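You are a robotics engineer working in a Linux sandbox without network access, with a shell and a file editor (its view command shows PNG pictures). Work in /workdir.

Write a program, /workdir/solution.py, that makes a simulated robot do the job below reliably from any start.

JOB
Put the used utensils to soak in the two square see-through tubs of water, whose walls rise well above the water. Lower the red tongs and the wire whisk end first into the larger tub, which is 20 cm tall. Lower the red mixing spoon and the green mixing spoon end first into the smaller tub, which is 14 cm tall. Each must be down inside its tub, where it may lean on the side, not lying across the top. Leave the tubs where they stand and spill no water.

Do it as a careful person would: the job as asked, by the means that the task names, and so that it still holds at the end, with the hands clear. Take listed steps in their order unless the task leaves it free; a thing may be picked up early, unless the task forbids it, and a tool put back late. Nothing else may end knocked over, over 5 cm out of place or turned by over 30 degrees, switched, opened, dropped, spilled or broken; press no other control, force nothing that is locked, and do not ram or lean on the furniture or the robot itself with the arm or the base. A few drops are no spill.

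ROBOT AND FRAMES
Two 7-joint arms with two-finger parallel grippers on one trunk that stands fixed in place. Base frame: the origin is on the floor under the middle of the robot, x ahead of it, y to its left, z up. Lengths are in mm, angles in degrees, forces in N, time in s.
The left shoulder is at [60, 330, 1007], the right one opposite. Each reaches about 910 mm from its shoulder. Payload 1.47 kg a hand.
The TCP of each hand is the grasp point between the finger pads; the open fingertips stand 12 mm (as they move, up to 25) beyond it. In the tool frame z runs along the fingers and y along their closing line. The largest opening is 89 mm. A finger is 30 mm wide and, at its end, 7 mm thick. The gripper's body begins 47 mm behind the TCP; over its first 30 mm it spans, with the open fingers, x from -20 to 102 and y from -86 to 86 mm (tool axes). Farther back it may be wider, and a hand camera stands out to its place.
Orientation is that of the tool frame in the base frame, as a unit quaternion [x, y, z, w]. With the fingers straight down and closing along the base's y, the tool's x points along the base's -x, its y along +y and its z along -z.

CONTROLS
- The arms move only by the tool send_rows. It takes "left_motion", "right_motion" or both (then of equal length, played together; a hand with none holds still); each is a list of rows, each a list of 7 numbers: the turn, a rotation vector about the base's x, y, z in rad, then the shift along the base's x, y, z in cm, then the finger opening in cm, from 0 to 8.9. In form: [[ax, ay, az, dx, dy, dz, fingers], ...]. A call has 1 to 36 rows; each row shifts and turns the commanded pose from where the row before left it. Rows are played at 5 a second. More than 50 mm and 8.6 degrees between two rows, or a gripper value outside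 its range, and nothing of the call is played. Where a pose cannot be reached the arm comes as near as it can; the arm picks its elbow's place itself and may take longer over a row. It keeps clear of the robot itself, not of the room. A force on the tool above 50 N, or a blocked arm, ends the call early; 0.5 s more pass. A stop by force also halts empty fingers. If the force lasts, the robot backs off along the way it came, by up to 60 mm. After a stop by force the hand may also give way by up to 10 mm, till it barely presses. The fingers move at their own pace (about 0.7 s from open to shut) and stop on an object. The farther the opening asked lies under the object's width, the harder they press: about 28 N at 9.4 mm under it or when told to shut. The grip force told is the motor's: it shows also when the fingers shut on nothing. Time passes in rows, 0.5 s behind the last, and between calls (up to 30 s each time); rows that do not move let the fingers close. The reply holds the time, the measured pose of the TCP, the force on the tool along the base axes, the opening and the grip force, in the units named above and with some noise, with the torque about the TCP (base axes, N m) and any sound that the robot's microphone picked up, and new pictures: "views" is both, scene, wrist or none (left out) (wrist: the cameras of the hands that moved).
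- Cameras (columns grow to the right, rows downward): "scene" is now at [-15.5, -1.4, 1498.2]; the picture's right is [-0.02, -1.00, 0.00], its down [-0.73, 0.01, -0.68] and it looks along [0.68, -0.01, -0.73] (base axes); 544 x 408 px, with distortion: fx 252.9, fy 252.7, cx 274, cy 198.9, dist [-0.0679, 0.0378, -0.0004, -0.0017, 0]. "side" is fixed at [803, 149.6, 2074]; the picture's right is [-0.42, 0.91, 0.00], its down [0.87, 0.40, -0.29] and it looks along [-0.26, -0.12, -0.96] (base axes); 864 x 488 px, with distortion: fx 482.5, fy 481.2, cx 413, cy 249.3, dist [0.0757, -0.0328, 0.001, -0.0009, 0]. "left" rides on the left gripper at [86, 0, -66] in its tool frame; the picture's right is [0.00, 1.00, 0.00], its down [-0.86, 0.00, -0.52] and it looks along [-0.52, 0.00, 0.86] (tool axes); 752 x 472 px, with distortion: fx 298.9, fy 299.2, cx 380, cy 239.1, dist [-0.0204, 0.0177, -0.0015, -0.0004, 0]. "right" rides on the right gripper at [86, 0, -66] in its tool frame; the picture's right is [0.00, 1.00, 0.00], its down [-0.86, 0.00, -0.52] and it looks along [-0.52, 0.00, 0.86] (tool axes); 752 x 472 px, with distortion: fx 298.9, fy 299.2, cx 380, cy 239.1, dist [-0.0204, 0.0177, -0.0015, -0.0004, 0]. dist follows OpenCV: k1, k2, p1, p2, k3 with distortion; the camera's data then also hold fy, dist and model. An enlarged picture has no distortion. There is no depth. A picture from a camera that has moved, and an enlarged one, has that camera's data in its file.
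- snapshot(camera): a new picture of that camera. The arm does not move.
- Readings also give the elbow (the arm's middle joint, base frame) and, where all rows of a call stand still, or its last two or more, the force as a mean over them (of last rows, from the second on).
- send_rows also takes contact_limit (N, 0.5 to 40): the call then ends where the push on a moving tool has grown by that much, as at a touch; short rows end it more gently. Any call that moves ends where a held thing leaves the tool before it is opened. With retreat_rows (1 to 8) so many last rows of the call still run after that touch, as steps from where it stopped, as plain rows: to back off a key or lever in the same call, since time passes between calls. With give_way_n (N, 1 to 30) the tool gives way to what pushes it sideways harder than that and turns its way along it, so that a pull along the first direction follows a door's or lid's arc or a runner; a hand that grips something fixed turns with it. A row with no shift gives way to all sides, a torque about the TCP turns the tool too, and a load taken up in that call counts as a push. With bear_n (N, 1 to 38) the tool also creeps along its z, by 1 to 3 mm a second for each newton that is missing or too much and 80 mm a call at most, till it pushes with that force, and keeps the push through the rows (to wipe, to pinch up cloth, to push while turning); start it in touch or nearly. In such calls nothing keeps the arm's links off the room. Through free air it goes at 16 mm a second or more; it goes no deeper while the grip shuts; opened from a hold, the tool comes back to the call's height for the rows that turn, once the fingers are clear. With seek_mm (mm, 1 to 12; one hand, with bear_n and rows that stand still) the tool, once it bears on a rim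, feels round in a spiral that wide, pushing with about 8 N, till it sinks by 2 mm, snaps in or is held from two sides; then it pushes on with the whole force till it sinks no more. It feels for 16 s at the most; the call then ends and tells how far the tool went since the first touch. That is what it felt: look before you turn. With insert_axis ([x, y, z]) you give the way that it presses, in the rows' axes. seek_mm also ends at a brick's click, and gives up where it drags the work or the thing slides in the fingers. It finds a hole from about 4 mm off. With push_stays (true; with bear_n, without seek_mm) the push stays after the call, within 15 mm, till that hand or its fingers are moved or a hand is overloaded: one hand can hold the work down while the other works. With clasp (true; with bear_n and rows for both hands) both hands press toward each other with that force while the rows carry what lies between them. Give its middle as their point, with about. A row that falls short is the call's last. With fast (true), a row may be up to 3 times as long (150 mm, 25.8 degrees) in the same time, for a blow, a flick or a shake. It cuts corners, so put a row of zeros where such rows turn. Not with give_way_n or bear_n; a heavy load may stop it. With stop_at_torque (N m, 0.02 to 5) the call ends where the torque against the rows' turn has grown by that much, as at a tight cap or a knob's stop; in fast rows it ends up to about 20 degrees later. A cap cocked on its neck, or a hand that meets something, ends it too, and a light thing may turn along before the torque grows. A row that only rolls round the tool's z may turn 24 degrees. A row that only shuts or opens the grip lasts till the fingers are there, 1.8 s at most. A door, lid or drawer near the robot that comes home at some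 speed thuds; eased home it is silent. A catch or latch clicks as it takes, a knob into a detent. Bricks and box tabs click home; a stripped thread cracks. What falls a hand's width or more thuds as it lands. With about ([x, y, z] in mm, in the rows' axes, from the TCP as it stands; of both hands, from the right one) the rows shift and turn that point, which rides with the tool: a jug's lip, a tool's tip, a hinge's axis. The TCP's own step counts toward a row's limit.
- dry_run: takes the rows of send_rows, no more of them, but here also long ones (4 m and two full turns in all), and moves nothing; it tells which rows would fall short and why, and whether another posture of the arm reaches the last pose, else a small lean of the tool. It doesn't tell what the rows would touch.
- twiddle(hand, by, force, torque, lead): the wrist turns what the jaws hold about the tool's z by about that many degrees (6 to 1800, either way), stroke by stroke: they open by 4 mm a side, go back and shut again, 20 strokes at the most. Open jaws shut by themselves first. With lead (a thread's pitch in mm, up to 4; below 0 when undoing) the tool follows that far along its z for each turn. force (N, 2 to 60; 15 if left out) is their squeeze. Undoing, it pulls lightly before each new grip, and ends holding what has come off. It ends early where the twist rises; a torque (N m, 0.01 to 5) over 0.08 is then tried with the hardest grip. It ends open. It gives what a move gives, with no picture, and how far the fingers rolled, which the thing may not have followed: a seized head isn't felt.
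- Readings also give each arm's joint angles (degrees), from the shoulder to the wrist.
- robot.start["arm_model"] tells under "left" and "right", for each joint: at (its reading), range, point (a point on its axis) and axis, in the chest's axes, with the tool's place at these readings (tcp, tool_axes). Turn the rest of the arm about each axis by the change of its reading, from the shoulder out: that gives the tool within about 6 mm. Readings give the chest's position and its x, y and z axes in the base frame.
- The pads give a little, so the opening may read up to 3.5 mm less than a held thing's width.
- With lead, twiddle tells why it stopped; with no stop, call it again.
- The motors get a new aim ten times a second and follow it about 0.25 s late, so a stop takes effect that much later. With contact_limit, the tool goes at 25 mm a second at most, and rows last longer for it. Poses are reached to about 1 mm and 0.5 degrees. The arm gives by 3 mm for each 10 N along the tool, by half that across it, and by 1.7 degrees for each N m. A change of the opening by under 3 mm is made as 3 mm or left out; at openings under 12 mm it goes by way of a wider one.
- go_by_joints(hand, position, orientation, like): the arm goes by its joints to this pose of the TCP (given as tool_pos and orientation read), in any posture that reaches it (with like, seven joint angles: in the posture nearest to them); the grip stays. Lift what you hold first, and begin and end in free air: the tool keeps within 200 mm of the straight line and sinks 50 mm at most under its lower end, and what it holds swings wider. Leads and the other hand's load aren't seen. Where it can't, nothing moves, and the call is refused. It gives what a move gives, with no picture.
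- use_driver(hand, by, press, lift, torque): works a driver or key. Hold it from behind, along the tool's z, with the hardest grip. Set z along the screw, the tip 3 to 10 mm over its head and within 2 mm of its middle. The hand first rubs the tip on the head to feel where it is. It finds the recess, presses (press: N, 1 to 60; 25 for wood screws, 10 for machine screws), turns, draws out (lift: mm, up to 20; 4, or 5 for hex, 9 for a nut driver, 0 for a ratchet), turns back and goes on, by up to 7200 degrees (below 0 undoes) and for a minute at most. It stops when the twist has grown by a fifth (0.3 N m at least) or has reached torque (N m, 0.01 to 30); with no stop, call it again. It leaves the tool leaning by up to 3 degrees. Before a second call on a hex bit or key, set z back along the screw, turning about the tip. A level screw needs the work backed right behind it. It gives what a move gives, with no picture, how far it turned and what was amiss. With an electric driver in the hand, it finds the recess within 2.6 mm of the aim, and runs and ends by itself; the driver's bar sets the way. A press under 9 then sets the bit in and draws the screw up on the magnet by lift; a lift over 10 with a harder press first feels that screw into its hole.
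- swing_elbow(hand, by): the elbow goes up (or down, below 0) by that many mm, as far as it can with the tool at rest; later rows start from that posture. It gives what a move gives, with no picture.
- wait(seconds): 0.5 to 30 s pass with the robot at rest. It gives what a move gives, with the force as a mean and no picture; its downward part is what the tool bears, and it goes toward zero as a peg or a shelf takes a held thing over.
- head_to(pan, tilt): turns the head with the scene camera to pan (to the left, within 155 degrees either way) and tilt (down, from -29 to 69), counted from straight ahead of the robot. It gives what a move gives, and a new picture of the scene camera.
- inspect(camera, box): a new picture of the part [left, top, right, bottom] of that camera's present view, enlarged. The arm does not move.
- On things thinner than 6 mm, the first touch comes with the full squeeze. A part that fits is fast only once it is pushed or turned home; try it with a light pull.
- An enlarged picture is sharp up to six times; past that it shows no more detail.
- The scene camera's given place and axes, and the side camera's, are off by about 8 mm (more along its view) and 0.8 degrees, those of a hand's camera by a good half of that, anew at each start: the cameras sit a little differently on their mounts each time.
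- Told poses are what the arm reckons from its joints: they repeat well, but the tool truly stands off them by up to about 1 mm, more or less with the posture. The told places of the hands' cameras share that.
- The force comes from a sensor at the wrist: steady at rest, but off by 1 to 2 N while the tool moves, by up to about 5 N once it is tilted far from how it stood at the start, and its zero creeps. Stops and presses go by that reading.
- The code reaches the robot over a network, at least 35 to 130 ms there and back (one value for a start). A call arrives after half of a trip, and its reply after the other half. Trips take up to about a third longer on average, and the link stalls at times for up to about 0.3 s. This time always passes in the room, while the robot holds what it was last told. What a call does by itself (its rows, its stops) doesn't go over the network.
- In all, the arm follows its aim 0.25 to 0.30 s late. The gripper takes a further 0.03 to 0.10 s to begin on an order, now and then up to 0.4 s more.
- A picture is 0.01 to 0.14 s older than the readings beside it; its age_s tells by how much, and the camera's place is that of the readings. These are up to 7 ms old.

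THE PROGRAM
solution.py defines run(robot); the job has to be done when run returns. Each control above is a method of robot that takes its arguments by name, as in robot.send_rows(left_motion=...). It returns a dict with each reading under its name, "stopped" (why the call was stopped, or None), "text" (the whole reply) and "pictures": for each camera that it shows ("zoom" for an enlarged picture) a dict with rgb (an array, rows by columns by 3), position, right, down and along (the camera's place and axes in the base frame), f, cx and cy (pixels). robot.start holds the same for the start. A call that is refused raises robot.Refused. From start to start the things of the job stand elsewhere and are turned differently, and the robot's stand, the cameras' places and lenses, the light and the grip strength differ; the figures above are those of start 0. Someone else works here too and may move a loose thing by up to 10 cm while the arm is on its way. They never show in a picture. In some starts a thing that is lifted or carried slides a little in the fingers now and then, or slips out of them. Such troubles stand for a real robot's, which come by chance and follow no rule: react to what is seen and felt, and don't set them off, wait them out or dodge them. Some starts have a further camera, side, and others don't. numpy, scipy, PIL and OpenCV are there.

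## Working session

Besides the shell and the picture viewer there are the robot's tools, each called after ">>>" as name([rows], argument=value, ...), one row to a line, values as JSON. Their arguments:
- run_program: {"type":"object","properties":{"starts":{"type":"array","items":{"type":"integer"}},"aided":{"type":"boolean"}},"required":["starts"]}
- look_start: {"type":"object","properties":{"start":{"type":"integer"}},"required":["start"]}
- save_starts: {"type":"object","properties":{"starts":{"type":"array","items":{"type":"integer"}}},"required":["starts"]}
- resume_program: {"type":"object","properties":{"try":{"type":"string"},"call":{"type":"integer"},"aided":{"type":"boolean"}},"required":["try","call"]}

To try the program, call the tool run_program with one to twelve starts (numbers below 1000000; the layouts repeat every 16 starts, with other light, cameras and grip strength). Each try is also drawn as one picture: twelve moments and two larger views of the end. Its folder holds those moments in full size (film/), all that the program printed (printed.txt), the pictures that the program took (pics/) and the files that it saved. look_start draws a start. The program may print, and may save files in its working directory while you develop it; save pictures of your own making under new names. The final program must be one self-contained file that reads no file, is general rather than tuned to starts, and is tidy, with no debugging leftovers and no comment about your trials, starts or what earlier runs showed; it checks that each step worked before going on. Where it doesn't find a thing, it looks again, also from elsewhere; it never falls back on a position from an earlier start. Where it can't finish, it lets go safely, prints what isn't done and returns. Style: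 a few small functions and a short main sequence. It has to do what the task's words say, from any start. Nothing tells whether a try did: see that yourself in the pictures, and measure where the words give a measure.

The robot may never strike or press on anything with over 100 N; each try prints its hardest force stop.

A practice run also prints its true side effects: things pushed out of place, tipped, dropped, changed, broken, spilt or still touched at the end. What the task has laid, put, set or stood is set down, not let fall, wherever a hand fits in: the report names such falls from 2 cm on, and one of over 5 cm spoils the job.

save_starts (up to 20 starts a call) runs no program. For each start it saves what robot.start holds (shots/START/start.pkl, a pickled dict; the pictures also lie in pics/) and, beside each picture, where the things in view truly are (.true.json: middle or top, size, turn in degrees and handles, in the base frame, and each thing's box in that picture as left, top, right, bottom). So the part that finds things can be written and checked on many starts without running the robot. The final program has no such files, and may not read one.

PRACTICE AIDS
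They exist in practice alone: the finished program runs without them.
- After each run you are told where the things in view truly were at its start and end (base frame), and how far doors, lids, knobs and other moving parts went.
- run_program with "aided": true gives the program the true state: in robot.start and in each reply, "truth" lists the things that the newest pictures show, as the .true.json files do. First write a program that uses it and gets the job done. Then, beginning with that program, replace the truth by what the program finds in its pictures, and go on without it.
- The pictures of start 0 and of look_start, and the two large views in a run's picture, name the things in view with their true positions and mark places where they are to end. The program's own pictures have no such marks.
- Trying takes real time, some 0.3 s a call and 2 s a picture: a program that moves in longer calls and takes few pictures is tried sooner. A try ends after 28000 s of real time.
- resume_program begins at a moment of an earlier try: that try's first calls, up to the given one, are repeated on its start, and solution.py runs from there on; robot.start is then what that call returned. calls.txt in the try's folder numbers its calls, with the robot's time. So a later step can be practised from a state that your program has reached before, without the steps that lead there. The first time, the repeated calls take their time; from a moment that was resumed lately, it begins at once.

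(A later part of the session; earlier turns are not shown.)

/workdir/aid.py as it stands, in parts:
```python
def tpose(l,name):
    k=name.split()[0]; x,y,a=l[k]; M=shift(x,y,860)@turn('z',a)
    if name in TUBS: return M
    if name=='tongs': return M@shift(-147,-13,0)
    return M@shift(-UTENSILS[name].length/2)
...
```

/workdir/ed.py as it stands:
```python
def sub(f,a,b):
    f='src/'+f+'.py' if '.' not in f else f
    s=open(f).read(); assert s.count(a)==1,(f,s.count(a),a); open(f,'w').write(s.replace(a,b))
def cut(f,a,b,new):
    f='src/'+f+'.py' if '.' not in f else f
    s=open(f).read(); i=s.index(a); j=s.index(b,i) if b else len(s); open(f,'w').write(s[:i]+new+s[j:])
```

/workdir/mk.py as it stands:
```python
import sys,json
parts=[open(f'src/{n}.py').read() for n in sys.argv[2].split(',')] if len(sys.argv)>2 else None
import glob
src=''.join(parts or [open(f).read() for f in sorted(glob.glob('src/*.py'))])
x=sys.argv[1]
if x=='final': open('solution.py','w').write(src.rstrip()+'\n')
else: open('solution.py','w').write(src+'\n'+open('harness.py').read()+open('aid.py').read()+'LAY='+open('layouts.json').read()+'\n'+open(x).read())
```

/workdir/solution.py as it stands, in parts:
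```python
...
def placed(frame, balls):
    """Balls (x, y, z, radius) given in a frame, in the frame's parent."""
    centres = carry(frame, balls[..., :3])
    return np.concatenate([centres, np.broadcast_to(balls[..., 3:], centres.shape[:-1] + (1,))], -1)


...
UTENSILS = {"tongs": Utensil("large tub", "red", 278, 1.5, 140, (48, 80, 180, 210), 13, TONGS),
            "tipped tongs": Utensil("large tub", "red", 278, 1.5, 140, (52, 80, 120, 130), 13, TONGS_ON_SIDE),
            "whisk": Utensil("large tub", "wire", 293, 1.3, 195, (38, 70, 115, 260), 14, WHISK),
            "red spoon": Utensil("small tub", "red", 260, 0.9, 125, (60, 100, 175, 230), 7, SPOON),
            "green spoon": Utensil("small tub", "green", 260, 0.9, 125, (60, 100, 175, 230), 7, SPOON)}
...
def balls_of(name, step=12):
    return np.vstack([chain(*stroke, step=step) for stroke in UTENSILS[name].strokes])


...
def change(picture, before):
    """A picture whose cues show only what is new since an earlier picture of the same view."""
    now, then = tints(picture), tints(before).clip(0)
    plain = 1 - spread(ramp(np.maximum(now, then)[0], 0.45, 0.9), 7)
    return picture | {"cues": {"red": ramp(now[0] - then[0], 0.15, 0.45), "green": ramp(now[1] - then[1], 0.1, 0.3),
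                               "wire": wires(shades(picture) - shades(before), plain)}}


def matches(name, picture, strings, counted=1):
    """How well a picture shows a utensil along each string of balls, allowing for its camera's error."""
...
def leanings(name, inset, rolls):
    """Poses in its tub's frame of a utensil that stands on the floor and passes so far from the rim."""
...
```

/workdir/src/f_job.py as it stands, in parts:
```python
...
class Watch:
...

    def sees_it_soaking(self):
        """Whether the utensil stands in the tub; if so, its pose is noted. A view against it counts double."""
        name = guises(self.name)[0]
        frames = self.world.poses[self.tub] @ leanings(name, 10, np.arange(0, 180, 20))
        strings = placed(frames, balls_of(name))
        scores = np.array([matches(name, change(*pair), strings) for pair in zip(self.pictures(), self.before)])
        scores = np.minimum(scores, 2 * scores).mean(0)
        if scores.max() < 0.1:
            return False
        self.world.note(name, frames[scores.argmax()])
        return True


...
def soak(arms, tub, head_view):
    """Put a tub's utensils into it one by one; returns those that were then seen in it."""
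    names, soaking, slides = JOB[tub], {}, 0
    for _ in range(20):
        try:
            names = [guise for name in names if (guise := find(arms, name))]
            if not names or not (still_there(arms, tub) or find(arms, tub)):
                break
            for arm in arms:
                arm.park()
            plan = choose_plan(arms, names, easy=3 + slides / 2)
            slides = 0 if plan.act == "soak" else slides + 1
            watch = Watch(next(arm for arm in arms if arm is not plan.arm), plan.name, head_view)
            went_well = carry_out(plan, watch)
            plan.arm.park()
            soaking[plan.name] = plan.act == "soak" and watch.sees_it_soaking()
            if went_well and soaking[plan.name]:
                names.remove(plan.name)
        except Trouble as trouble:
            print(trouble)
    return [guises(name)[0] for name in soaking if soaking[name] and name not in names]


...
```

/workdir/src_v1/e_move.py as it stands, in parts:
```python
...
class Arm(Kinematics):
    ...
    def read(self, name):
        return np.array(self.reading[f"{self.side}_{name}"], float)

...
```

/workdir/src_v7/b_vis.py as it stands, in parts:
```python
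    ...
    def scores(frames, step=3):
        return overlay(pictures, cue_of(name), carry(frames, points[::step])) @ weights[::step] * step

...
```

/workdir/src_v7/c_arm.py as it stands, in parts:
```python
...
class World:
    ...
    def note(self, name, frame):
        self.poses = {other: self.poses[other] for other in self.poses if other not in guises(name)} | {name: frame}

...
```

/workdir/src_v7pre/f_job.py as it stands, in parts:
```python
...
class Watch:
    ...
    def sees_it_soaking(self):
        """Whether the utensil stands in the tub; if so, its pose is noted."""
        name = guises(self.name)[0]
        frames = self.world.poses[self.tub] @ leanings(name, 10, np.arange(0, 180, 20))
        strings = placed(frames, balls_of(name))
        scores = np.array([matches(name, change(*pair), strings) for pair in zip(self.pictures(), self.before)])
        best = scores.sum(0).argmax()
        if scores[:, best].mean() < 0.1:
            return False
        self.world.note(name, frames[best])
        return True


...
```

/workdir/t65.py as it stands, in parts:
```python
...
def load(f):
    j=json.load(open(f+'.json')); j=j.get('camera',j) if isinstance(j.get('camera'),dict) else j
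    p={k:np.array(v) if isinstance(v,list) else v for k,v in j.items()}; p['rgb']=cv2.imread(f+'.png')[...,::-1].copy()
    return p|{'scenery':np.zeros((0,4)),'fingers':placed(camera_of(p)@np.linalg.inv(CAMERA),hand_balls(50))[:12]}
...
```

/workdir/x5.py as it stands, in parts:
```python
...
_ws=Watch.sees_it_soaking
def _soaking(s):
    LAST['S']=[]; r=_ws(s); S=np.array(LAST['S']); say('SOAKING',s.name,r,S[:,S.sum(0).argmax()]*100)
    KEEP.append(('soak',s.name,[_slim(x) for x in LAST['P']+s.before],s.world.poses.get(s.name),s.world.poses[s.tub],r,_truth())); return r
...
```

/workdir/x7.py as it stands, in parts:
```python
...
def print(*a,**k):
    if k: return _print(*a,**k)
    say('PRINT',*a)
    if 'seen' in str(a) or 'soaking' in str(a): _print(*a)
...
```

View /workdir/runs/032_start203/film.png

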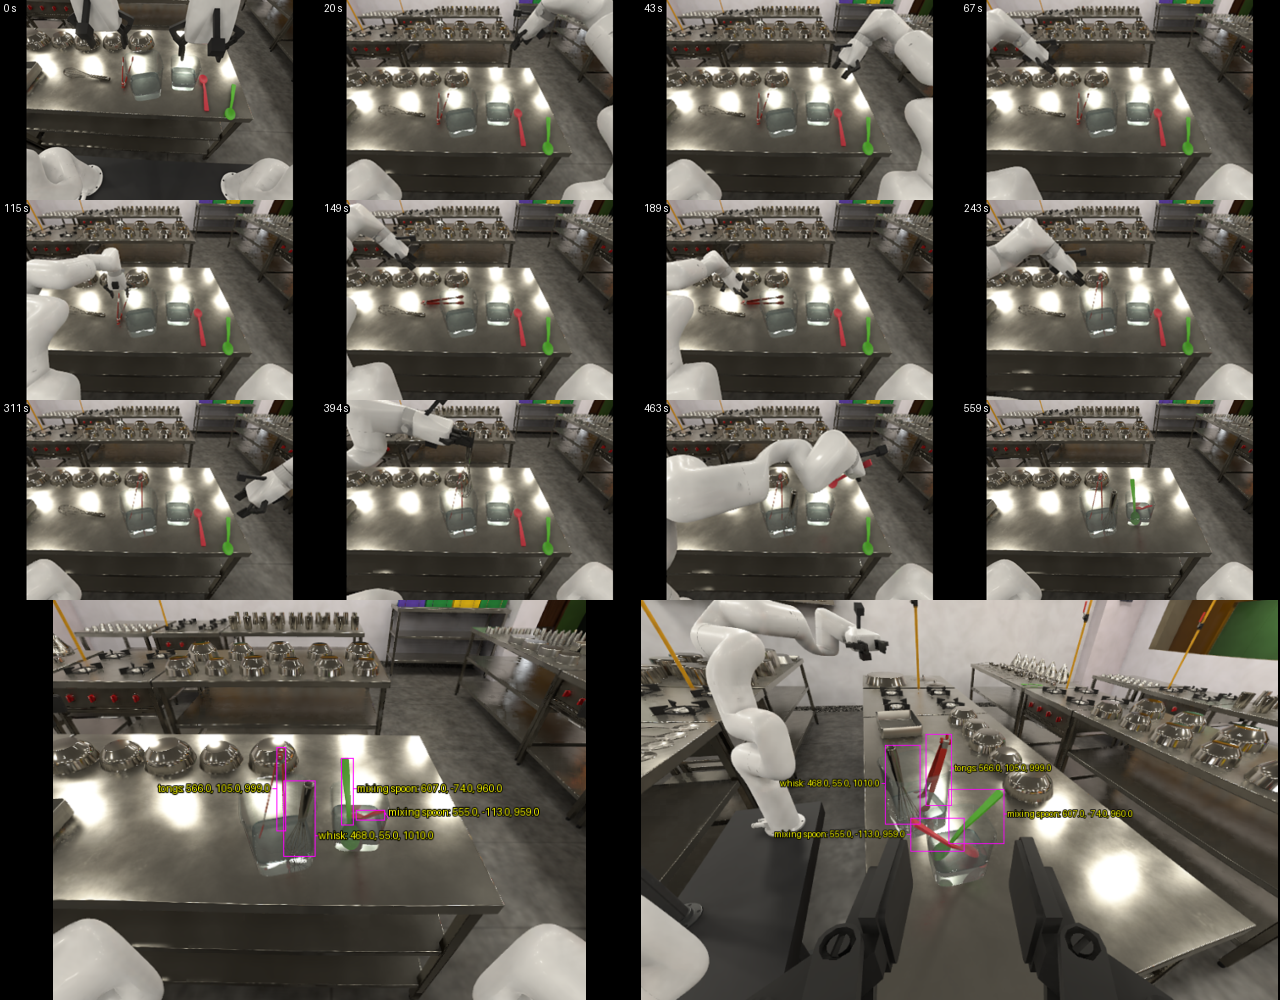

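View /workdir/runs/032_start207/film.png

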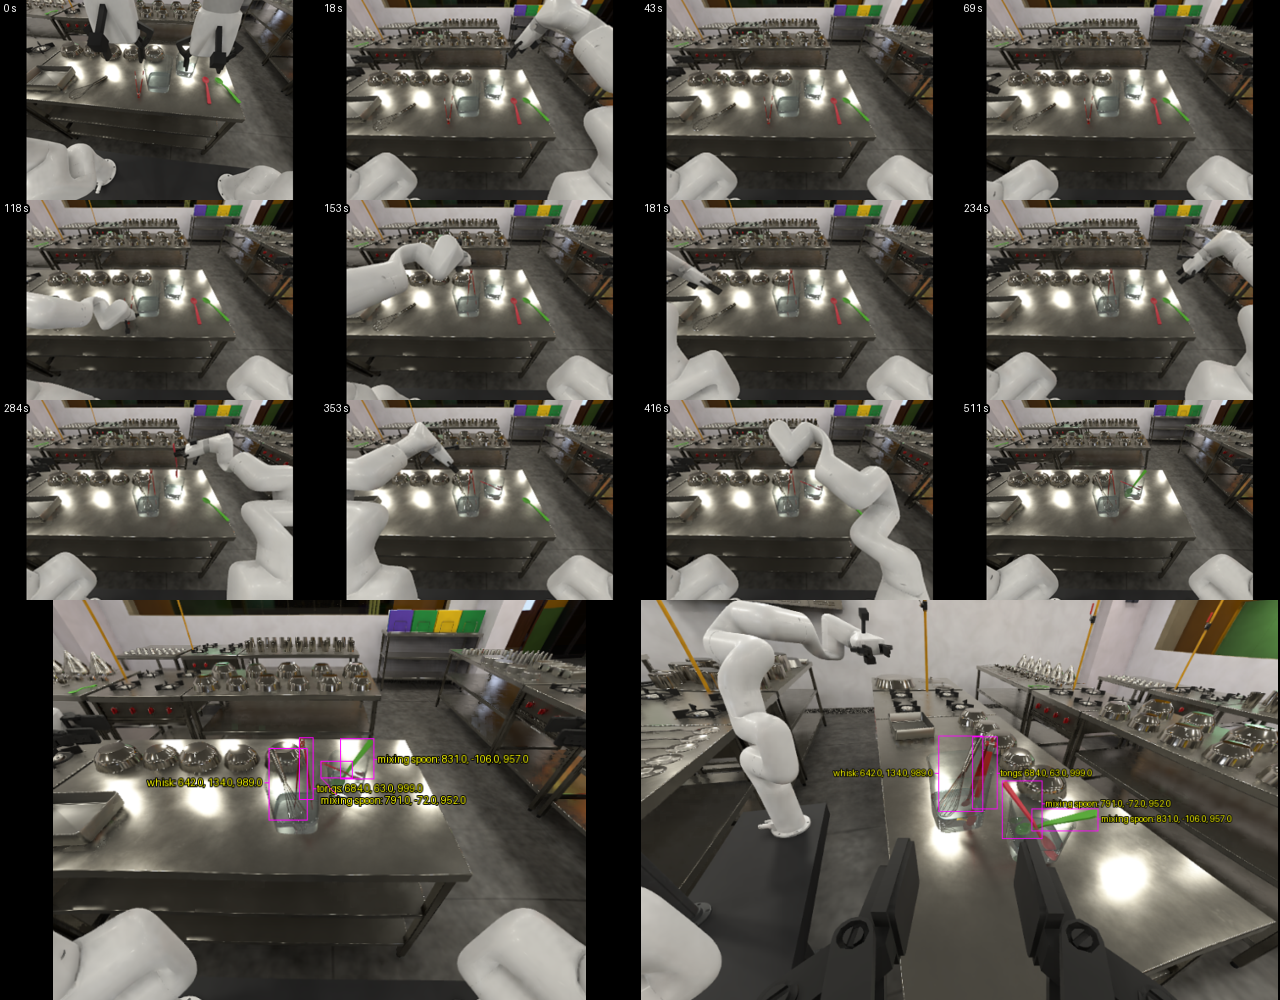

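```bash
cd /workdir; ls runs/032_start203 runs/032_start203/film; ls runs/032_start203/pics | tail -60 | tr '\n' ' '; cat runs/032_start203/printed.txt; cat runs/032_start203/calls.txt | cut -c1-150 | sed -n '1,5p'
```

```text
runs/032_start203:
calls.txt
film
film.png
pics
printed.txt
solution.py

runs/032_start203/film:
00_0s.png
01_20s.png
02_43s.png
03_67s.png
04_115s.png
05_149s.png
06_189s.png
07_243s.png
08_311s.png
09_394s.png
10_463s.png
11_559s.png
219_left.json 219_left.png 224_zoom.json 224_zoom.png 225_zoom.json 225_zoom.png 229_zoom.json 229_zoom.png 230_zoom.json 230_zoom.png 237_zoom.json 237_zoom.png 238_zoom.json 238_zoom.png 240_right.json 240_right.png 242_right.json 242_right.png 244_right.json 244_right.png 246_zoom.json 246_zoom.png 248_zoom.json 248_zoom.png 257_left.json 257_left.png 262_zoom.json 262_zoom.png 263_zoom.json 263_zoom.png 266_zoom.json 266_zoom.png 267_zoom.json 267_zoom.png 277_zoom.json 277_zoom.png 278_zoom.json 278_zoom.png 280_right.json 280_right.png 282_right.json 282_right.png 284_zoom.json 284_zoom.png 285_zoom.json 285_zoom.png 294_right.json 294_right.png 298_zoom.json 298_zoom.png 299_zoom.json 299_zoom.png 303_zoom.json 303_zoom.png 304_zoom.json 304_zoom.png 312_zoom.json 312_zoom.png 313_zoom.json 313_zoom.png no tongs to be seen on the table
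Not seen in their tubs: tongs
1 1.3 s head_to
2 3.1 s go_by_joints
3 4.8 s go_by_joints
4 7.1 s go_by_joints
5 9.7 s go_by_joints
```

```bash
cd /workdir && ls runs/032_start203/pics | grep png | tr '\n' ' '; echo; ls runs/032_start207/pics | grep png | tr '\n' ' '; cat runs/032_start203/pics/224_zoom.json
```

```text
000_left.png 000_right.png 000_scene.png 000_side.png 001_scene.png 007_left.png 009_left.png 012_left.png 014_left.png 018_right.png 020_right.png 023_right.png 027_left.png 031_right.png 035_left.png 038_left.png 042_right.png 045_right.png 049_left.png 052_left.png 056_left.png 060_zoom.png 062_zoom.png 072_left.png 086_left.png 089_left.png 093_left.png 096_zoom.png 098_zoom.png 108_left.png 113_zoom.png 114_zoom.png 119_zoom.png 120_zoom.png 129_zoom.png 130_zoom.png 134_left.png 137_left.png 140_left.png 143_left.png 147_left.png 150_right.png 152_right.png 154_right.png 156_right.png 159_right.png 162_left.png 164_left.png 167_left.png 169_left.png 171_left.png 174_right.png 176_right.png 178_right.png 181_right.png 184_right.png 192_left.png 195_left.png 198_left.png 200_left.png 202_left.png 205_left.png 207_left.png 209_zoom.png 210_zoom.png 219_left.png 224_zoom.png 225_zoom.png 229_zoom.png 230_zoom.png 237_zoom.png 238_zoom.png 240_right.png 242_right.png 244_right.png 246_zoom.png 248_zoom.png 257_left.png 262_zoom.png 263_zoom.png 266_zoom.png 267_zoom.png 277_zoom.png 278_zoom.png 280_right.png 282_right.png 284_zoom.png 285_zoom.png 294_right.png 298_zoom.png 299_zoom.png 303_zoom.png 304_zoom.png 312_zoom.png 313_zoom.png 
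000_left.png 000_right.png 000_scene.png 000_side.png 001_scene.png 007_left.png 009_left.png 012_left.png 014_left.png 018_right.png 020_right.png 022_right.png 026_left.png 030_right.png 034_left.png 037_left.png 041_right.png 043_right.png 047_left.png 050_left.png 052_left.png 054_zoom.png 056_zoom.png 066_left.png 072_zoom.png 073_zoom.png 078_zoom.png 079_zoom.png 089_zoom.png 090_zoom.png 092_left.png 094_left.png 097_zoom.png 098_zoom.png 107_left.png 113_zoom.png 114_zoom.png 119_zoom.png 120_zoom.png 127_zoom.png 128_zoom.png 131_right.png 133_right.png 135_right.png 138_zoom.png 140_zoom.png 148_right.png 153_zoom.png 154_zoom.png 157_zoom.png 158_zoom.png 161_zoom.png 162_zoom.png 171_zoom.png 172_zoom.png 174_right.png 178_left.png 180_left.png 182_left.png 184_left.png 188_right.png 190_right.png 193_right.png 196_right.png 200_right.png 204_left.png 206_left.png 208_left.png 210_left.png 212_left.png 215_right.png 217_right.png 220_right.png 225_left.png 230_left.png 235_right.png 239_right.png 242_right.png 246_right.png 250_right.png 254_right.png 257_right.png 261_zoom.png 263_zoom.png 273_right.png 278_zoom.png 279_zoom.png 283_zoom.png 284_zoom.png 286_zoom.png 287_zoom.png 291_zoom.png 292_zoom.png 300_zoom.png 301_zoom.png {"position": [-8.9, 0.1, 1509.6], "right": [0.0016, -1.0, 0.0], "down": [-0.6427, -0.001, -0.7661], "along": [0.7661, 0.0012, -0.6427], "f": 533.0, "cx": 355.5, "cy": 216.5, "age_s": 0.079}
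```

```bash
cd /workdir && python3 - <<'E'
import cv2,numpy as np
def L(d,n):
    i=cv2.imread(f'runs/032_start{d}/pics/{n:03d}_zoom.png'); return cv2.resize(i,(int(i.shape[1]*300/i.shape[0]),300))
rows=[np.hstack([L(203,n) for n in (96,129,98,130)]),np.hstack([L(207,n) for n in (138,171,140,172)])]
w=max(r.shape[1] for r in rows)
cv2.imwrite('v.png',np.vstack([np.pad(r,((0,0),(0,w-r.shape[1]),(0,0))) for r in rows]))
E
```

```text
(no output)
```

View /workdir/v.png

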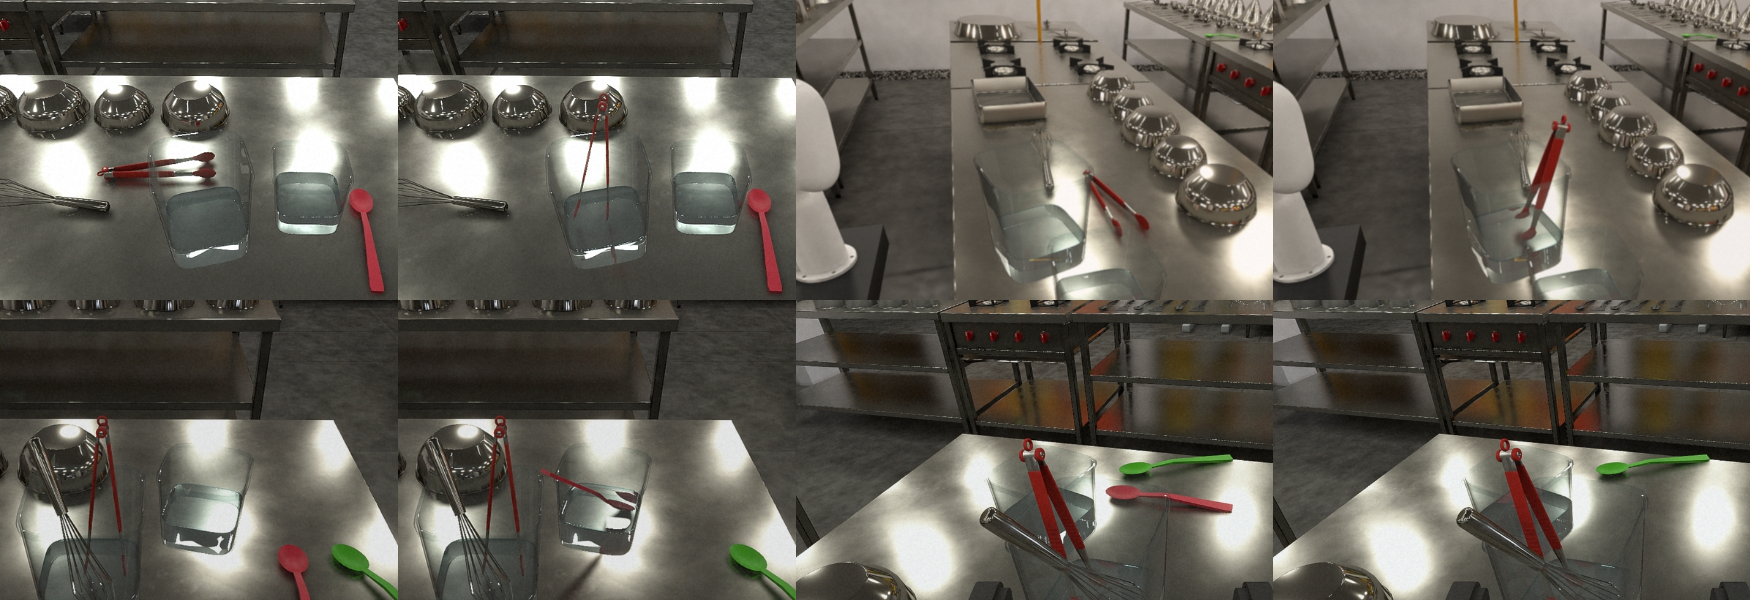

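```bash
cd /workdir && grep -h "SOAKING.*False" runs/02[0-6]_start*/dbg.txt | sed -E 's/.*SOAKING //' | sort | awk '{printf "%s; ", $0}'; echo; python3 - <<'E'
import json,cv2,numpy as np
from solution import *
LAY=json.load(open('layouts.json'))
print(type(LAY), LAY[15] if isinstance(LAY,list) else LAY['15'])
E
cat aid.py | head -40
```

```text
green spoon False [  2. -15.]; green spoon False [ -8. -15.]; green spoon False [-15.  -6.]; green spoon False [-15. -13.]; green spoon False [-15. -13.]; green spoon False [-15. -15.]; red spoon False [-14. -15.]; red spoon False [-15.  -8.]; red spoon False [-15. -11.]; red spoon False [-15. -15.]; tipped tongs False [ -1. -15.]; tipped tongs False [-11. -15.]; tongs False [  5. -15.]; tongs False [ -8. -15.]; tongs False [-11. -15.]; tongs False [-15.  -1.]; tongs False [-15.  -8.]; tongs False [-15. -15.]; tongs False [-15. -15.]; whisk False [  2. -15.]; whisk False [  3. -15.]; whisk False [  4. -15.]; whisk False [  8. -16.]; whisk False [ -1. -14.]; whisk False [ -3. -15.]; whisk False [ -6. -12.]; whisk False [ -7. -14.]; whisk False [ -8. -13.]; whisk False [ -8. -14.]; whisk False [ -8. -15.]; whisk False [ -9. -14.]; whisk False [-10.   1.]; whisk False [-11.   1.]; whisk False [-12.   2.]; whisk False [-12.  10.]; whisk False [-13.   3.]; whisk False [-13.  -1.]; whisk False [-13.  10.]; whisk False [-14.  -5.]; whisk False [-14. -11.]; whisk False [-15.   6.]; whisk False [-15.   8.]; whisk False [-15.   9.]; whisk False [-15.  -9.]; whisk False [-15.  11.]; whisk False [-15.  14.]; whisk False [-15.  14.]; whisk False [-15.  14.]; whisk False [-15.  17.]; whisk False [-15.  22.]; whisk False [-15.  23.]; whisk False [-15.  24.]; whisk False [-15. -11.]; whisk False [4. 1.]; 
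<class 'dict'> {'green': [639.0, -388.0, 28.0], 'red': [624.0, -244.0, 0.0], 'tongs': [624.0, 263.0, 12.0], 'whisk': [549.0, 592.0, 150.0], 'large': [630.0, 100.0, -90.0], 'small': [804.0, -89.0, 76.0]}
def tpose(l,name):
    k=name.split()[0]; x,y,a=l[k]; M=shift(x,y,860)@turn('z',a)
    if name in TUBS: return M
    if name=='tongs': return M@shift(-147,-13,0)
    return M@shift(-UTENSILS[name].length/2)
def which(start):
    best=(1e9,)
    for k,l in LAY.items():
        P=np.array([v[:2] for v in l.values()]); e=0
        for t in start['truth']:
            if t['name'] in('tongs','whisk','mixing spoon'): e+=np.linalg.norm(P-t['centre'][:2],axis=1).min()
        best=min(best,(e,k))
    return LAY[best[1]]
CEN={'tongs':(147,0,15),'whisk':(146,0,28),'red spoon':(130,0,9),'green spoon':(130,0,9)}
def centre_of(name,F): return carry(F,np.array([CEN[name]],float))[0]
def tfind(rep,name,near):
    c=[t for t in rep.get('truth',[]) if t['name']==('mixing spoon' if 'spoon' in name else 'clear tub' if 'tub' in name else name)]
    if name in TUBS: c=[t for t in c if t['size'][2]==TUBS[name].height]
    return min(c,key=lambda t:np.linalg.norm(t['centre']-near)) if c else None
```

```bash
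cd /workdir && cat > t70.py <<'E'
import json,cv2,numpy as np,glob,sys
from solution import *
exec(open('aid.py').read()); LAY=json.load(open('layouts.json'))
def P(d,n):
    f=f'runs/032_start{d}/pics/{n:03d}_zoom'; p={k:(np.array(v) if isinstance(v,list) else v) for k,v in json.load(open(f+'.json')).items()}
    p['rgb']=cv2.imread(f+'.png')[...,::-1].copy(); return p
for d,name,pairs in ((203,'tongs',((129,96),(130,98))),(207,'red spoon',((171,138),(172,140)))):
    T=tpose(LAY[str(d%16)],UTENSILS[name].tub)
    for inset in (10,):
        frames=T@leanings(name,inset,np.arange(0,180,20)); S=np.array([matches(name,change(P(d,a),P(d,b)),placed(frames,balls_of(name))) for a,b in pairs])
        print(d,name,len(frames),S[:,S.sum(0).argmax()],S.max(1))
E
python3 t70.py
```

```text
203 tongs 6984 [-0.08422887  0.32144257] [0.03454947 0.32144257]
207 red spoon 6408 [ 0.16161817 -0.06047554] [ 0.20611751 -0.05797929]
```

```bash
cd /workdir && for d in runs/031_start* runs/026_start165; do echo -n "${d#*start}: "; grep -hE "SOAKING|TESTDROP|TESTLEAN|DOWN" $d/dbg.txt | grep -v '^#' | grep -v whisk | cut -c5-60 | sed -E 's/SOAKING //; s/TESTDROP.*/DROP/; s/TESTLEAN.*/LEAN/; s/DOWN.*/D/' | tr '\n' ' ' | tr -s ' '; echo; done
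```

```text
177: DROP tongs True [39. 7.] D LEAN red spoon False [-15. 21.] red spoon False [-15. -15.] DROP red spoon False [-15. -15.] LEAN green spoon False [-15. 25.] LEAN green spoon False [ 0. -15.] D green spoon True [72. 28.] 
178: DROP tongs True [15. 35.] D DROP red spoon True [38. 56.] LEAN green spoon False [-15. -15.] DROP green spoon False [-15. -15.] green spoon False [-15. -6.] D D green spoon True [63. 34.] 
179: DROP tongs False [-13. -15.] D DROP red spoon False [-15. -15.] LEAN red spoon False [-15. -15.] D red spoon True [57. 68.] LEAN green spoon False [-15. -15.] LEAN green spoon False [-15. -13.] D green spoon True [23. 56.] 
180: DROP tongs False [-10. -15.] D tipped tongs True [ 58. -15.] D D D D red spoon False [-15. -15.] LEAN red spoon False [-15. 11.] LEAN red spoon False [-15. -15.] D red spoon True [60. 37.] LEAN green spoon False [-15. -15.] LEAN green spoon False [-15. -15.] D green spoon True [51. 54.] 
181: LEAN tongs False [ 20. -16.] LEAN red spoon False [-15. -15.] DROP green spoon False [-15. -6.] LEAN green spoon False [-15. -15.] 
182: DROP tongs True [-13. 65.] LEAN red spoon False [-15. -15.] LEAN red spoon False [-15. -15.] D red spoon True [24. 22.] LEAN green spoon False [-15. -13.] LEAN green spoon False [-15. -15.] D green spoon True [62. 68.] 
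183: DROP tongs False [ -9. -15.] D tongs True [44. 17.] D LEAN red spoon False [-15. -15.] LEAN green spoon True [-15. 38.] LEAN green spoon False [-15. 26.] D green spoon True [46. 20.] 
184: tongs False [ -4. -13.] DROP tongs False [ -5. -15.] D D tongs True [40. 9.] LEAN red spoon False [ 25. -15.] LEAN green spoon False [-15. 19.] DROP green spoon True [35. 43.] 
185: DROP tongs False [-3. -4.] DROP red spoon True [65. 52.] LEAN green spoon False [-15. -3.] LEAN green spoon False [-15. 4.] D green spoon True [35. 1.] 
186: LEAN tongs False [-15. 6.] DROP red spoon True [71. 67.] LEAN green spoon False [-15. -15.] 
187: DROP tongs False [ -3. -15.] D tongs True [ 9. 17.] D LEAN red spoon False [-15. -15.] LEAN green spoon False [-15. -15.] 
188: LEAN tongs True [-5. 40.] D LEAN red spoon False [-15. -15.] LEAN red spoon False [-15. -15.] D red spoon True [59. 32.] LEAN green spoon False [-15. -15.] DROP green spoon True [49. 20.] 
165: D tongs False [-15. -15.] D red spoon True [68. 43.] green spoon False [ 2. -15.] green spoon False [ -8. -15.] D green spoon True [46. 28.] 
```

```bash
cd /workdir && python3 - <<'E'
from ed import *
sub('f_job','''    def sees_it_soaking(self):
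        """Whether the utensil stands in the tub; if so, its pose is noted. A view against it counts double."""
''','''    def sees_it_soaking(self, lowered):
        """Whether the utensil stands in the tub; if so, its pose is noted.

        One view will do for a coloured utensil that was lowered there; else a view against it counts double.
        """
''')
sub('f_job','''        scores = np.minimum(scores, 2 * scores).mean(0)
        if scores.max() < 0.1:
            return False
        self.world.note(name, frames[scores.argmax()])
''','''        best = scores.sum(0).argmax()
        views = scores[:, best]
        if (views.max() if lowered and name != "whisk" else np.minimum(views, 2 * views).mean()) < 0.1:
            return False
        self.world.note(name, frames[best])
''')
sub('f_job','watch.sees_it_soaking()','watch.sees_it_soaking(went_well)')
sub('x5.py','def _soaking(s):\n    LAST[\'S\']=[]; r=_ws(s);','def _soaking(s,l):\n    LAST[\'S\']=[]; r=_ws(s,l);')
E
cat > ends.py <<'E'
import cv2,numpy as np,sys
run=sys.argv[1]; T=[]
for s in sys.argv[2:]:
    i=cv2.imread(f'runs/{run}_start{s}/film.png')[600:]
    t=np.hstack([i[70:330,140:520],i[70:330,800:1140]]); cv2.putText(t,s,(4,20),0,0.7,(0,255,255),2); T.append(t)
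if len(T)%2: T.append(T[0]*0)
cv2.imwrite('v.png',np.vstack([np.hstack(T[k:k+2]) for k in range(0,len(T),2)]))
E
python3 ends.py 032 200 201 202 204 205 206 208 209 210 211
```

```text
(no output)
```

View /workdir/v.png

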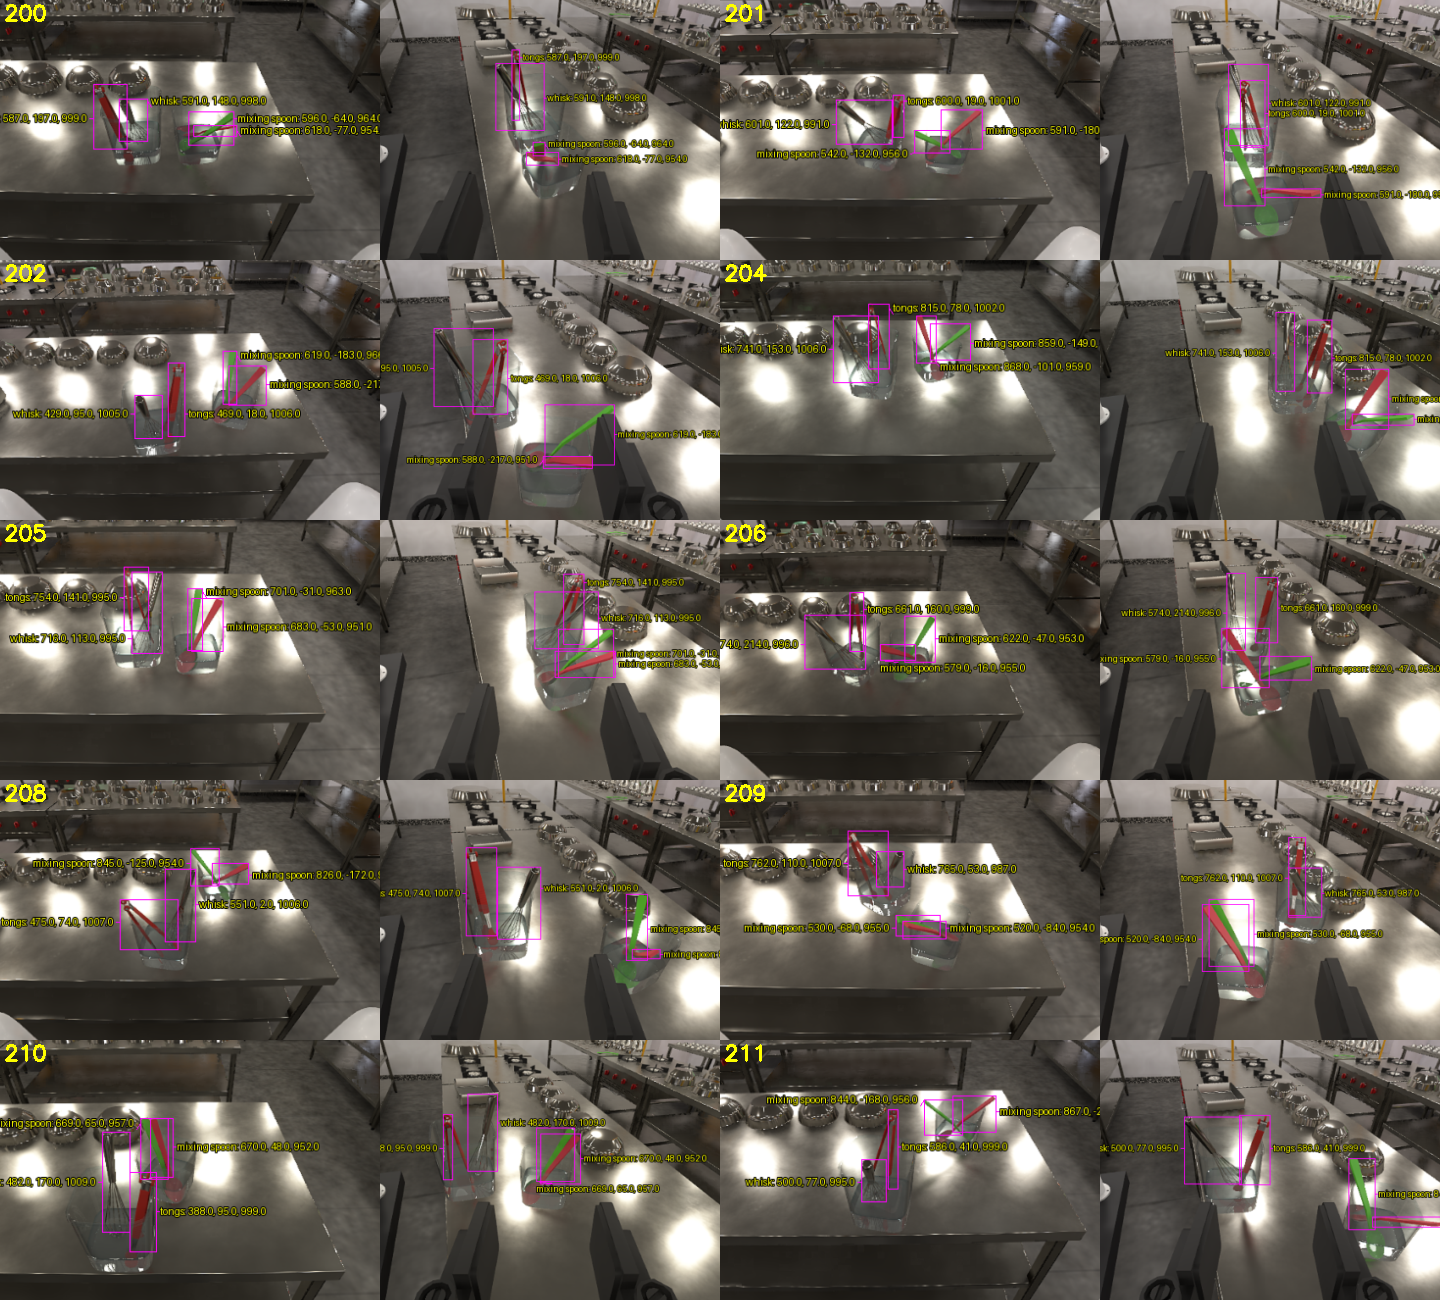

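```bash
cd /workdir && awk 'length>120{print FILENAME": "FNR}' src/*.py; python3 mk.py final && python3 -c "import solution" && cp -r src src_v8
```

```text
(no output)
```

>>> run_program(starts=[212,213,214,215,216,217,218,219,220,221,222,223], aided=false)

```text
start 212: the program ran to its end; ended at 471 s after 208 calls; force stops 0; side effects: none; picture: runs/033_start212/film.png
truly, at the start (base frame, mm): tongs middle [610.0, 260.0, 875.0], turned 13.0 degrees; whisk middle [693.0, 517.0, 888.0], turned 13.0 degrees; mixing spoon middle [466.0, -191.0, 869.0], turned -111.0 degrees; mixing spoon middle [707.0, -387.0, 869.0], turned 29.0 degrees; clear tub middle [546.0, 90.0, 960.0], turned -104.0 degrees
truly, at the end (base frame, mm): tongs middle [566.0, 93.0, 999.0], turned 87.0 degrees; whisk middle [485.0, 98.0, 1006.0], turned -13.0 degrees; mixing spoon middle [706.0, -140.0, 958.0], turned 174.0 degrees; mixing spoon middle [702.0, -113.0, 960.0], turned -179.0 degrees
All four utensils are soaking.

start 213: the program ran to its end; ended at 553 s after 248 calls; force stops 0; side effects: none; picture: runs/033_start213/film.png
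truly, at the start (base frame, mm): tongs middle [671.0, 261.0, 875.0], turned 177.0 degrees; whisk middle [607.0, 464.0, 888.0], turned -81.0 degrees; mixing spoon middle [508.0, -246.0, 868.0], turned 0.0 degrees; mixing spoon middle [728.0, -321.0, 869.0], turned 92.0 degrees; clear tub middle [654.0, 131.0, 960.0], turned 179.0 degrees; clear tub middle [582.0, -102.0, 930.0], turned 110.0 degrees
truly, at the end (base frame, mm): tongs middle [598.0, 91.0, 996.0], turned 76.0 degrees; whisk middle [667.0, 95.0, 1004.0], turned 102.0 degrees; mixing spoon middle [570.0, -120.0, 951.0], turned 60.0 degrees; mixing spoon middle [614.0, -108.0, 959.0], turned -157.0 degrees
the handle of the green spoon is not where it was
All four utensils are soaking.

start 214: the program ran to its end; ended at 674 s after 291 calls; force stops 0; side effects: none; picture: runs/033_start214/film.png
truly, at the start (base frame, mm): tongs middle [493.0, 119.0, 875.0], turned 80.0 degrees; whisk middle [806.0, 364.0, 888.0], turned 88.0 degrees; mixing spoon middle [560.0, -290.0, 869.0], turned 0.0 degrees; mixing spoon middle [578.0, -434.0, 869.0], turned 168.0 degrees
truly, at the end (base frame, mm): tongs middle [601.0, 51.0, 998.0], turned 16.0 degrees; whisk middle [649.0, 83.0, 986.0], turned -50.0 degrees; mixing spoon middle [814.0, -213.0, 952.0], turned -118.0 degrees; mixing spoon middle [802.0, -195.0, 957.0], turned -117.0 degrees
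the handle of the tongs is not where it was
the fingers missed the red spoon
All four utensils are soaking.

start 215: the program ran to its end; ended at 499 s after 244 calls; force stops 0; side effects: none; picture: runs/033_start215/film.png
truly, at the start (base frame, mm): tongs middle [662.0, 232.0, 875.0], turned -176.0 degrees; whisk middle [715.0, 404.0, 888.0], turned 20.0 degrees; mixing spoon middle [561.0, -275.0, 869.0], turned 1.0 degrees; mixing spoon middle [782.0, -385.0, 869.0], turned 13.0 degrees; clear tub middle [496.0, 91.0, 960.0], turned 3.0 degrees
truly, at the end (base frame, mm): tongs middle [442.0, 136.0, 998.0], turned -77.0 degrees; whisk middle [445.0, 65.0, 1004.0], turned 24.0 degrees; mixing spoon middle [585.0, -103.0, 959.0], turned 9.0 degrees; mixing spoon middle [782.0, -385.0, 869.0], turned 13.0 degrees
no small tub to be seen on the table
Not seen in their tubs: green spoon

start 216: the program ran to its end; ended at 489 s after 234 calls; force stops 0; side effects: none; picture: runs/033_start216/film.png
truly, at the start (base frame, mm): tongs middle [663.0, 343.0, 875.0], turned -6.0 degrees; whisk middle [687.0, 481.0, 888.0], turned -161.0 degrees; mixing spoon middle [668.0, -215.0, 869.0], turned -4.0 degrees; mixing spoon middle [664.0, -320.0, 869.0], turned -163.0 degrees; clear tub middle [636.0, 149.0, 960.0], turned 94.0 degrees
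truly, at the end (base frame, mm): tongs middle [619.0, 170.0, 1007.0], turned -87.0 degrees; whisk middle [682.0, 99.0, 1007.0], turned 132.0 degrees; mixing spoon middle [618.0, -33.0, 952.0], turned -41.0 degrees; mixing spoon middle [594.0, -41.0, 958.0], turned -43.0 degrees
All four utensils are soaking.

start 217: the program ran to its end; ended at 596 s after 299 calls; force stops 0; side effects: none; picture: runs/033_start217/film.png
truly, at the start (base frame, mm): tongs middle [595.0, 224.0, 875.0], turned 0.0 degrees; whisk middle [712.0, 333.0, 888.0], turned -10.0 degrees; mixing spoon middle [736.0, -248.0, 869.0], turned 91.0 degrees; mixing spoon middle [592.0, -453.0, 869.0], turned 18.0 degrees; clear tub middle [596.0, 83.0, 960.0], turned 163.0 degrees
truly, at the end (base frame, mm): tongs middle [580.0, 113.0, 1007.0], turned -68.0 degrees; whisk middle [559.0, 50.0, 1009.0], turned 48.0 degrees; mixing spoon middle [584.0, -145.0, 951.0], turned -147.0 degrees; mixing spoon middle [540.0, -186.0, 957.0], turned 16.0 degrees
the fingers missed the tongs
the left hand did not get there: stopped in row 19 (left hand): the held thing left the tool; the commanded pose is now the measured one
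the left hand did not get there: stopped in row 13 (left hand): the held thing left the tool; the commanded pose is now the measured one
the right hand did not get there: stopped in row 5 (right hand): the held thing left the tool; the commanded pose is now the measured one
All four utensils are soaking.

start 218: the program ran to its end; ended at 447 s after 219 calls; force stops 0; side effects: none; picture: runs/033_start218/film.png
truly, at the start (base frame, mm): tongs middle [652.0, 233.0, 875.0], turned 3.0 degrees; whisk middle [652.0, 533.0, 888.0], turned 37.0 degrees; mixing spoon middle [512.0, -344.0, 869.0], turned 174.0 degrees; mixing spoon middle [533.0, -474.0, 869.0], turned -3.0 degrees; clear tub middle [577.0, -198.0, 930.0], turned 69.0 degrees; clear tub middle [478.0, 78.0, 960.0], turned -82.0 degrees
truly, at the end (base frame, mm): tongs middle [535.0, 100.0, 1008.0], turned -98.0 degrees; whisk middle [446.0, 100.0, 987.0], turned -47.0 degrees; mixing spoon middle [598.0, -223.0, 959.0], turned 169.0 degrees; mixing spoon middle [613.0, -183.0, 961.0], turned 154.0 degrees
All four utensils are soaking.

start 219: the program ran to its end; ended at 452 s after 204 calls; force stops 0; side effects: none; picture: runs/033_start219/film.png
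truly, at the start (base frame, mm): tongs middle [652.0, 264.0, 875.0], turned 5.0 degrees; whisk middle [592.0, 477.0, 888.0], turned 84.0 degrees; mixing spoon middle [514.0, -221.0, 869.0], turned -3.0 degrees; mixing spoon middle [455.0, -361.0, 869.0], turned 160.0 degrees; clear tub middle [511.0, 106.0, 960.0], turned 14.0 degrees; clear tub middle [580.0, -100.0, 930.0], turned -90.0 degrees
truly, at the end (base frame, mm): tongs middle [476.0, 105.0, 999.0], turned -123.0 degrees; whisk middle [530.0, 53.0, 1006.0], turned 76.0 degrees; mixing spoon middle [552.0, -121.0, 956.0], turned 63.0 degrees; mixing spoon middle [594.0, -86.0, 951.0], turned -134.0 degrees
All four utensils are soaking.

start 220: the program ran to its end; ended at 411 s after 193 calls; force stops 0; side effects: none; picture: runs/033_start220/film.png
truly, at the start (base frame, mm): tongs middle [645.0, 274.0, 875.0], turned 0.0 degrees; whisk middle [645.0, 400.0, 888.0], turned -156.0 degrees; mixing spoon middle [589.0, -253.0, 869.0], turned -171.0 degrees; mixing spoon middle [690.0, -386.0, 869.0], turned 24.0 degrees
truly, at the end (base frame, mm): tongs middle [801.0, 89.0, 996.0], turned 157.0 degrees; whisk middle [765.0, 62.0, 996.0], turned 147.0 degrees; mixing spoon middle [879.0, -125.0, 959.0], turned -146.0 degrees; mixing spoon middle [841.0, -144.0, 951.0], turned 70.0 degrees
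All four utensils are soaking.

start 221: the program ran to its end; ended at 483 s after 227 calls; force stops 0; side effects: none; picture: runs/033_start221/film.png
truly, at the start (base frame, mm): tongs middle [587.0, 309.0, 875.0], turned -172.0 degrees; whisk middle [550.0, 645.0, 888.0], turned -98.0 degrees; mixing spoon middle [532.0, -80.0, 869.0], turned 85.0 degrees; mixing spoon middle [762.0, -303.0, 869.0], turned 177.0 degrees
truly, at the end (base frame, mm): tongs middle [689.0, 87.0, 1004.0], turned 144.0 degrees; whisk middle [720.0, 195.0, 1007.0], turned -110.0 degrees; mixing spoon middle [655.0, -55.0, 951.0], turned 50.0 degrees; mixing spoon middle [629.0, -55.0, 962.0], turned 67.0 degrees
All four utensils are soaking.

start 222: the program ran to its end; ended at 433 s after 222 calls; force stops 0; side effects: none; picture: runs/033_start222/film.png
truly, at the start (base frame, mm): tongs middle [535.0, 355.0, 875.0], turned 5.0 degrees; whisk middle [555.0, 607.0, 888.0], turned -68.0 degrees; mixing spoon middle [560.0, -190.0, 869.0], turned 0.0 degrees; mixing spoon middle [674.0, -262.0, 869.0], turned 177.0 degrees; clear tub middle [607.0, 177.0, 960.0], turned 150.0 degrees; clear tub middle [601.0, -33.0, 930.0], turned 90.0 degrees
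truly, at the end (base frame, mm): tongs middle [575.0, 125.0, 1002.0], turned 110.0 degrees; whisk middle [605.0, 239.0, 1009.0], turned -98.0 degrees; mixing spoon middle [586.0, -19.0, 952.0], turned -47.0 degrees; mixing spoon middle [595.0, -5.0, 956.0], turned -53.0 degrees
the left hand did not get there: stopped in row 10 (left hand): the held thing left the tool; the commanded pose is now the measured one
the right hand did not get there: stopped in row 6 (right hand): the held thing left the tool; the commanded pose is now the measured one
All four utensils are soaking.

start 223: the program ran to its end; ended at 384 s after 177 calls; force stops 0; side effects: none; picture: runs/033_start223/film.png
truly, at the start (base frame, mm): tongs middle [624.0, 263.0, 875.0], turned 12.0 degrees; whisk middle [549.0, 592.0, 888.0], turned 150.0 degrees; mixing spoon middle [624.0, -244.0, 869.0], turned 0.0 degrees; mixing spoon middle [639.0, -388.0, 869.0], turned 28.0 degrees; clear tub middle [630.0, 100.0, 960.0], turned -90.0 degrees
truly, at the end (base frame, mm): tongs middle [612.0, 46.0, 999.0], turned 38.0 degrees; whisk middle [680.0, 132.0, 1008.0], turned -135.0 degrees; mixing spoon middle [786.0, -100.0, 950.0], turned 33.0 degrees; mixing spoon middle [797.0, -132.0, 970.0], turned 61.0 degrees
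All four utensils are soaking.
```

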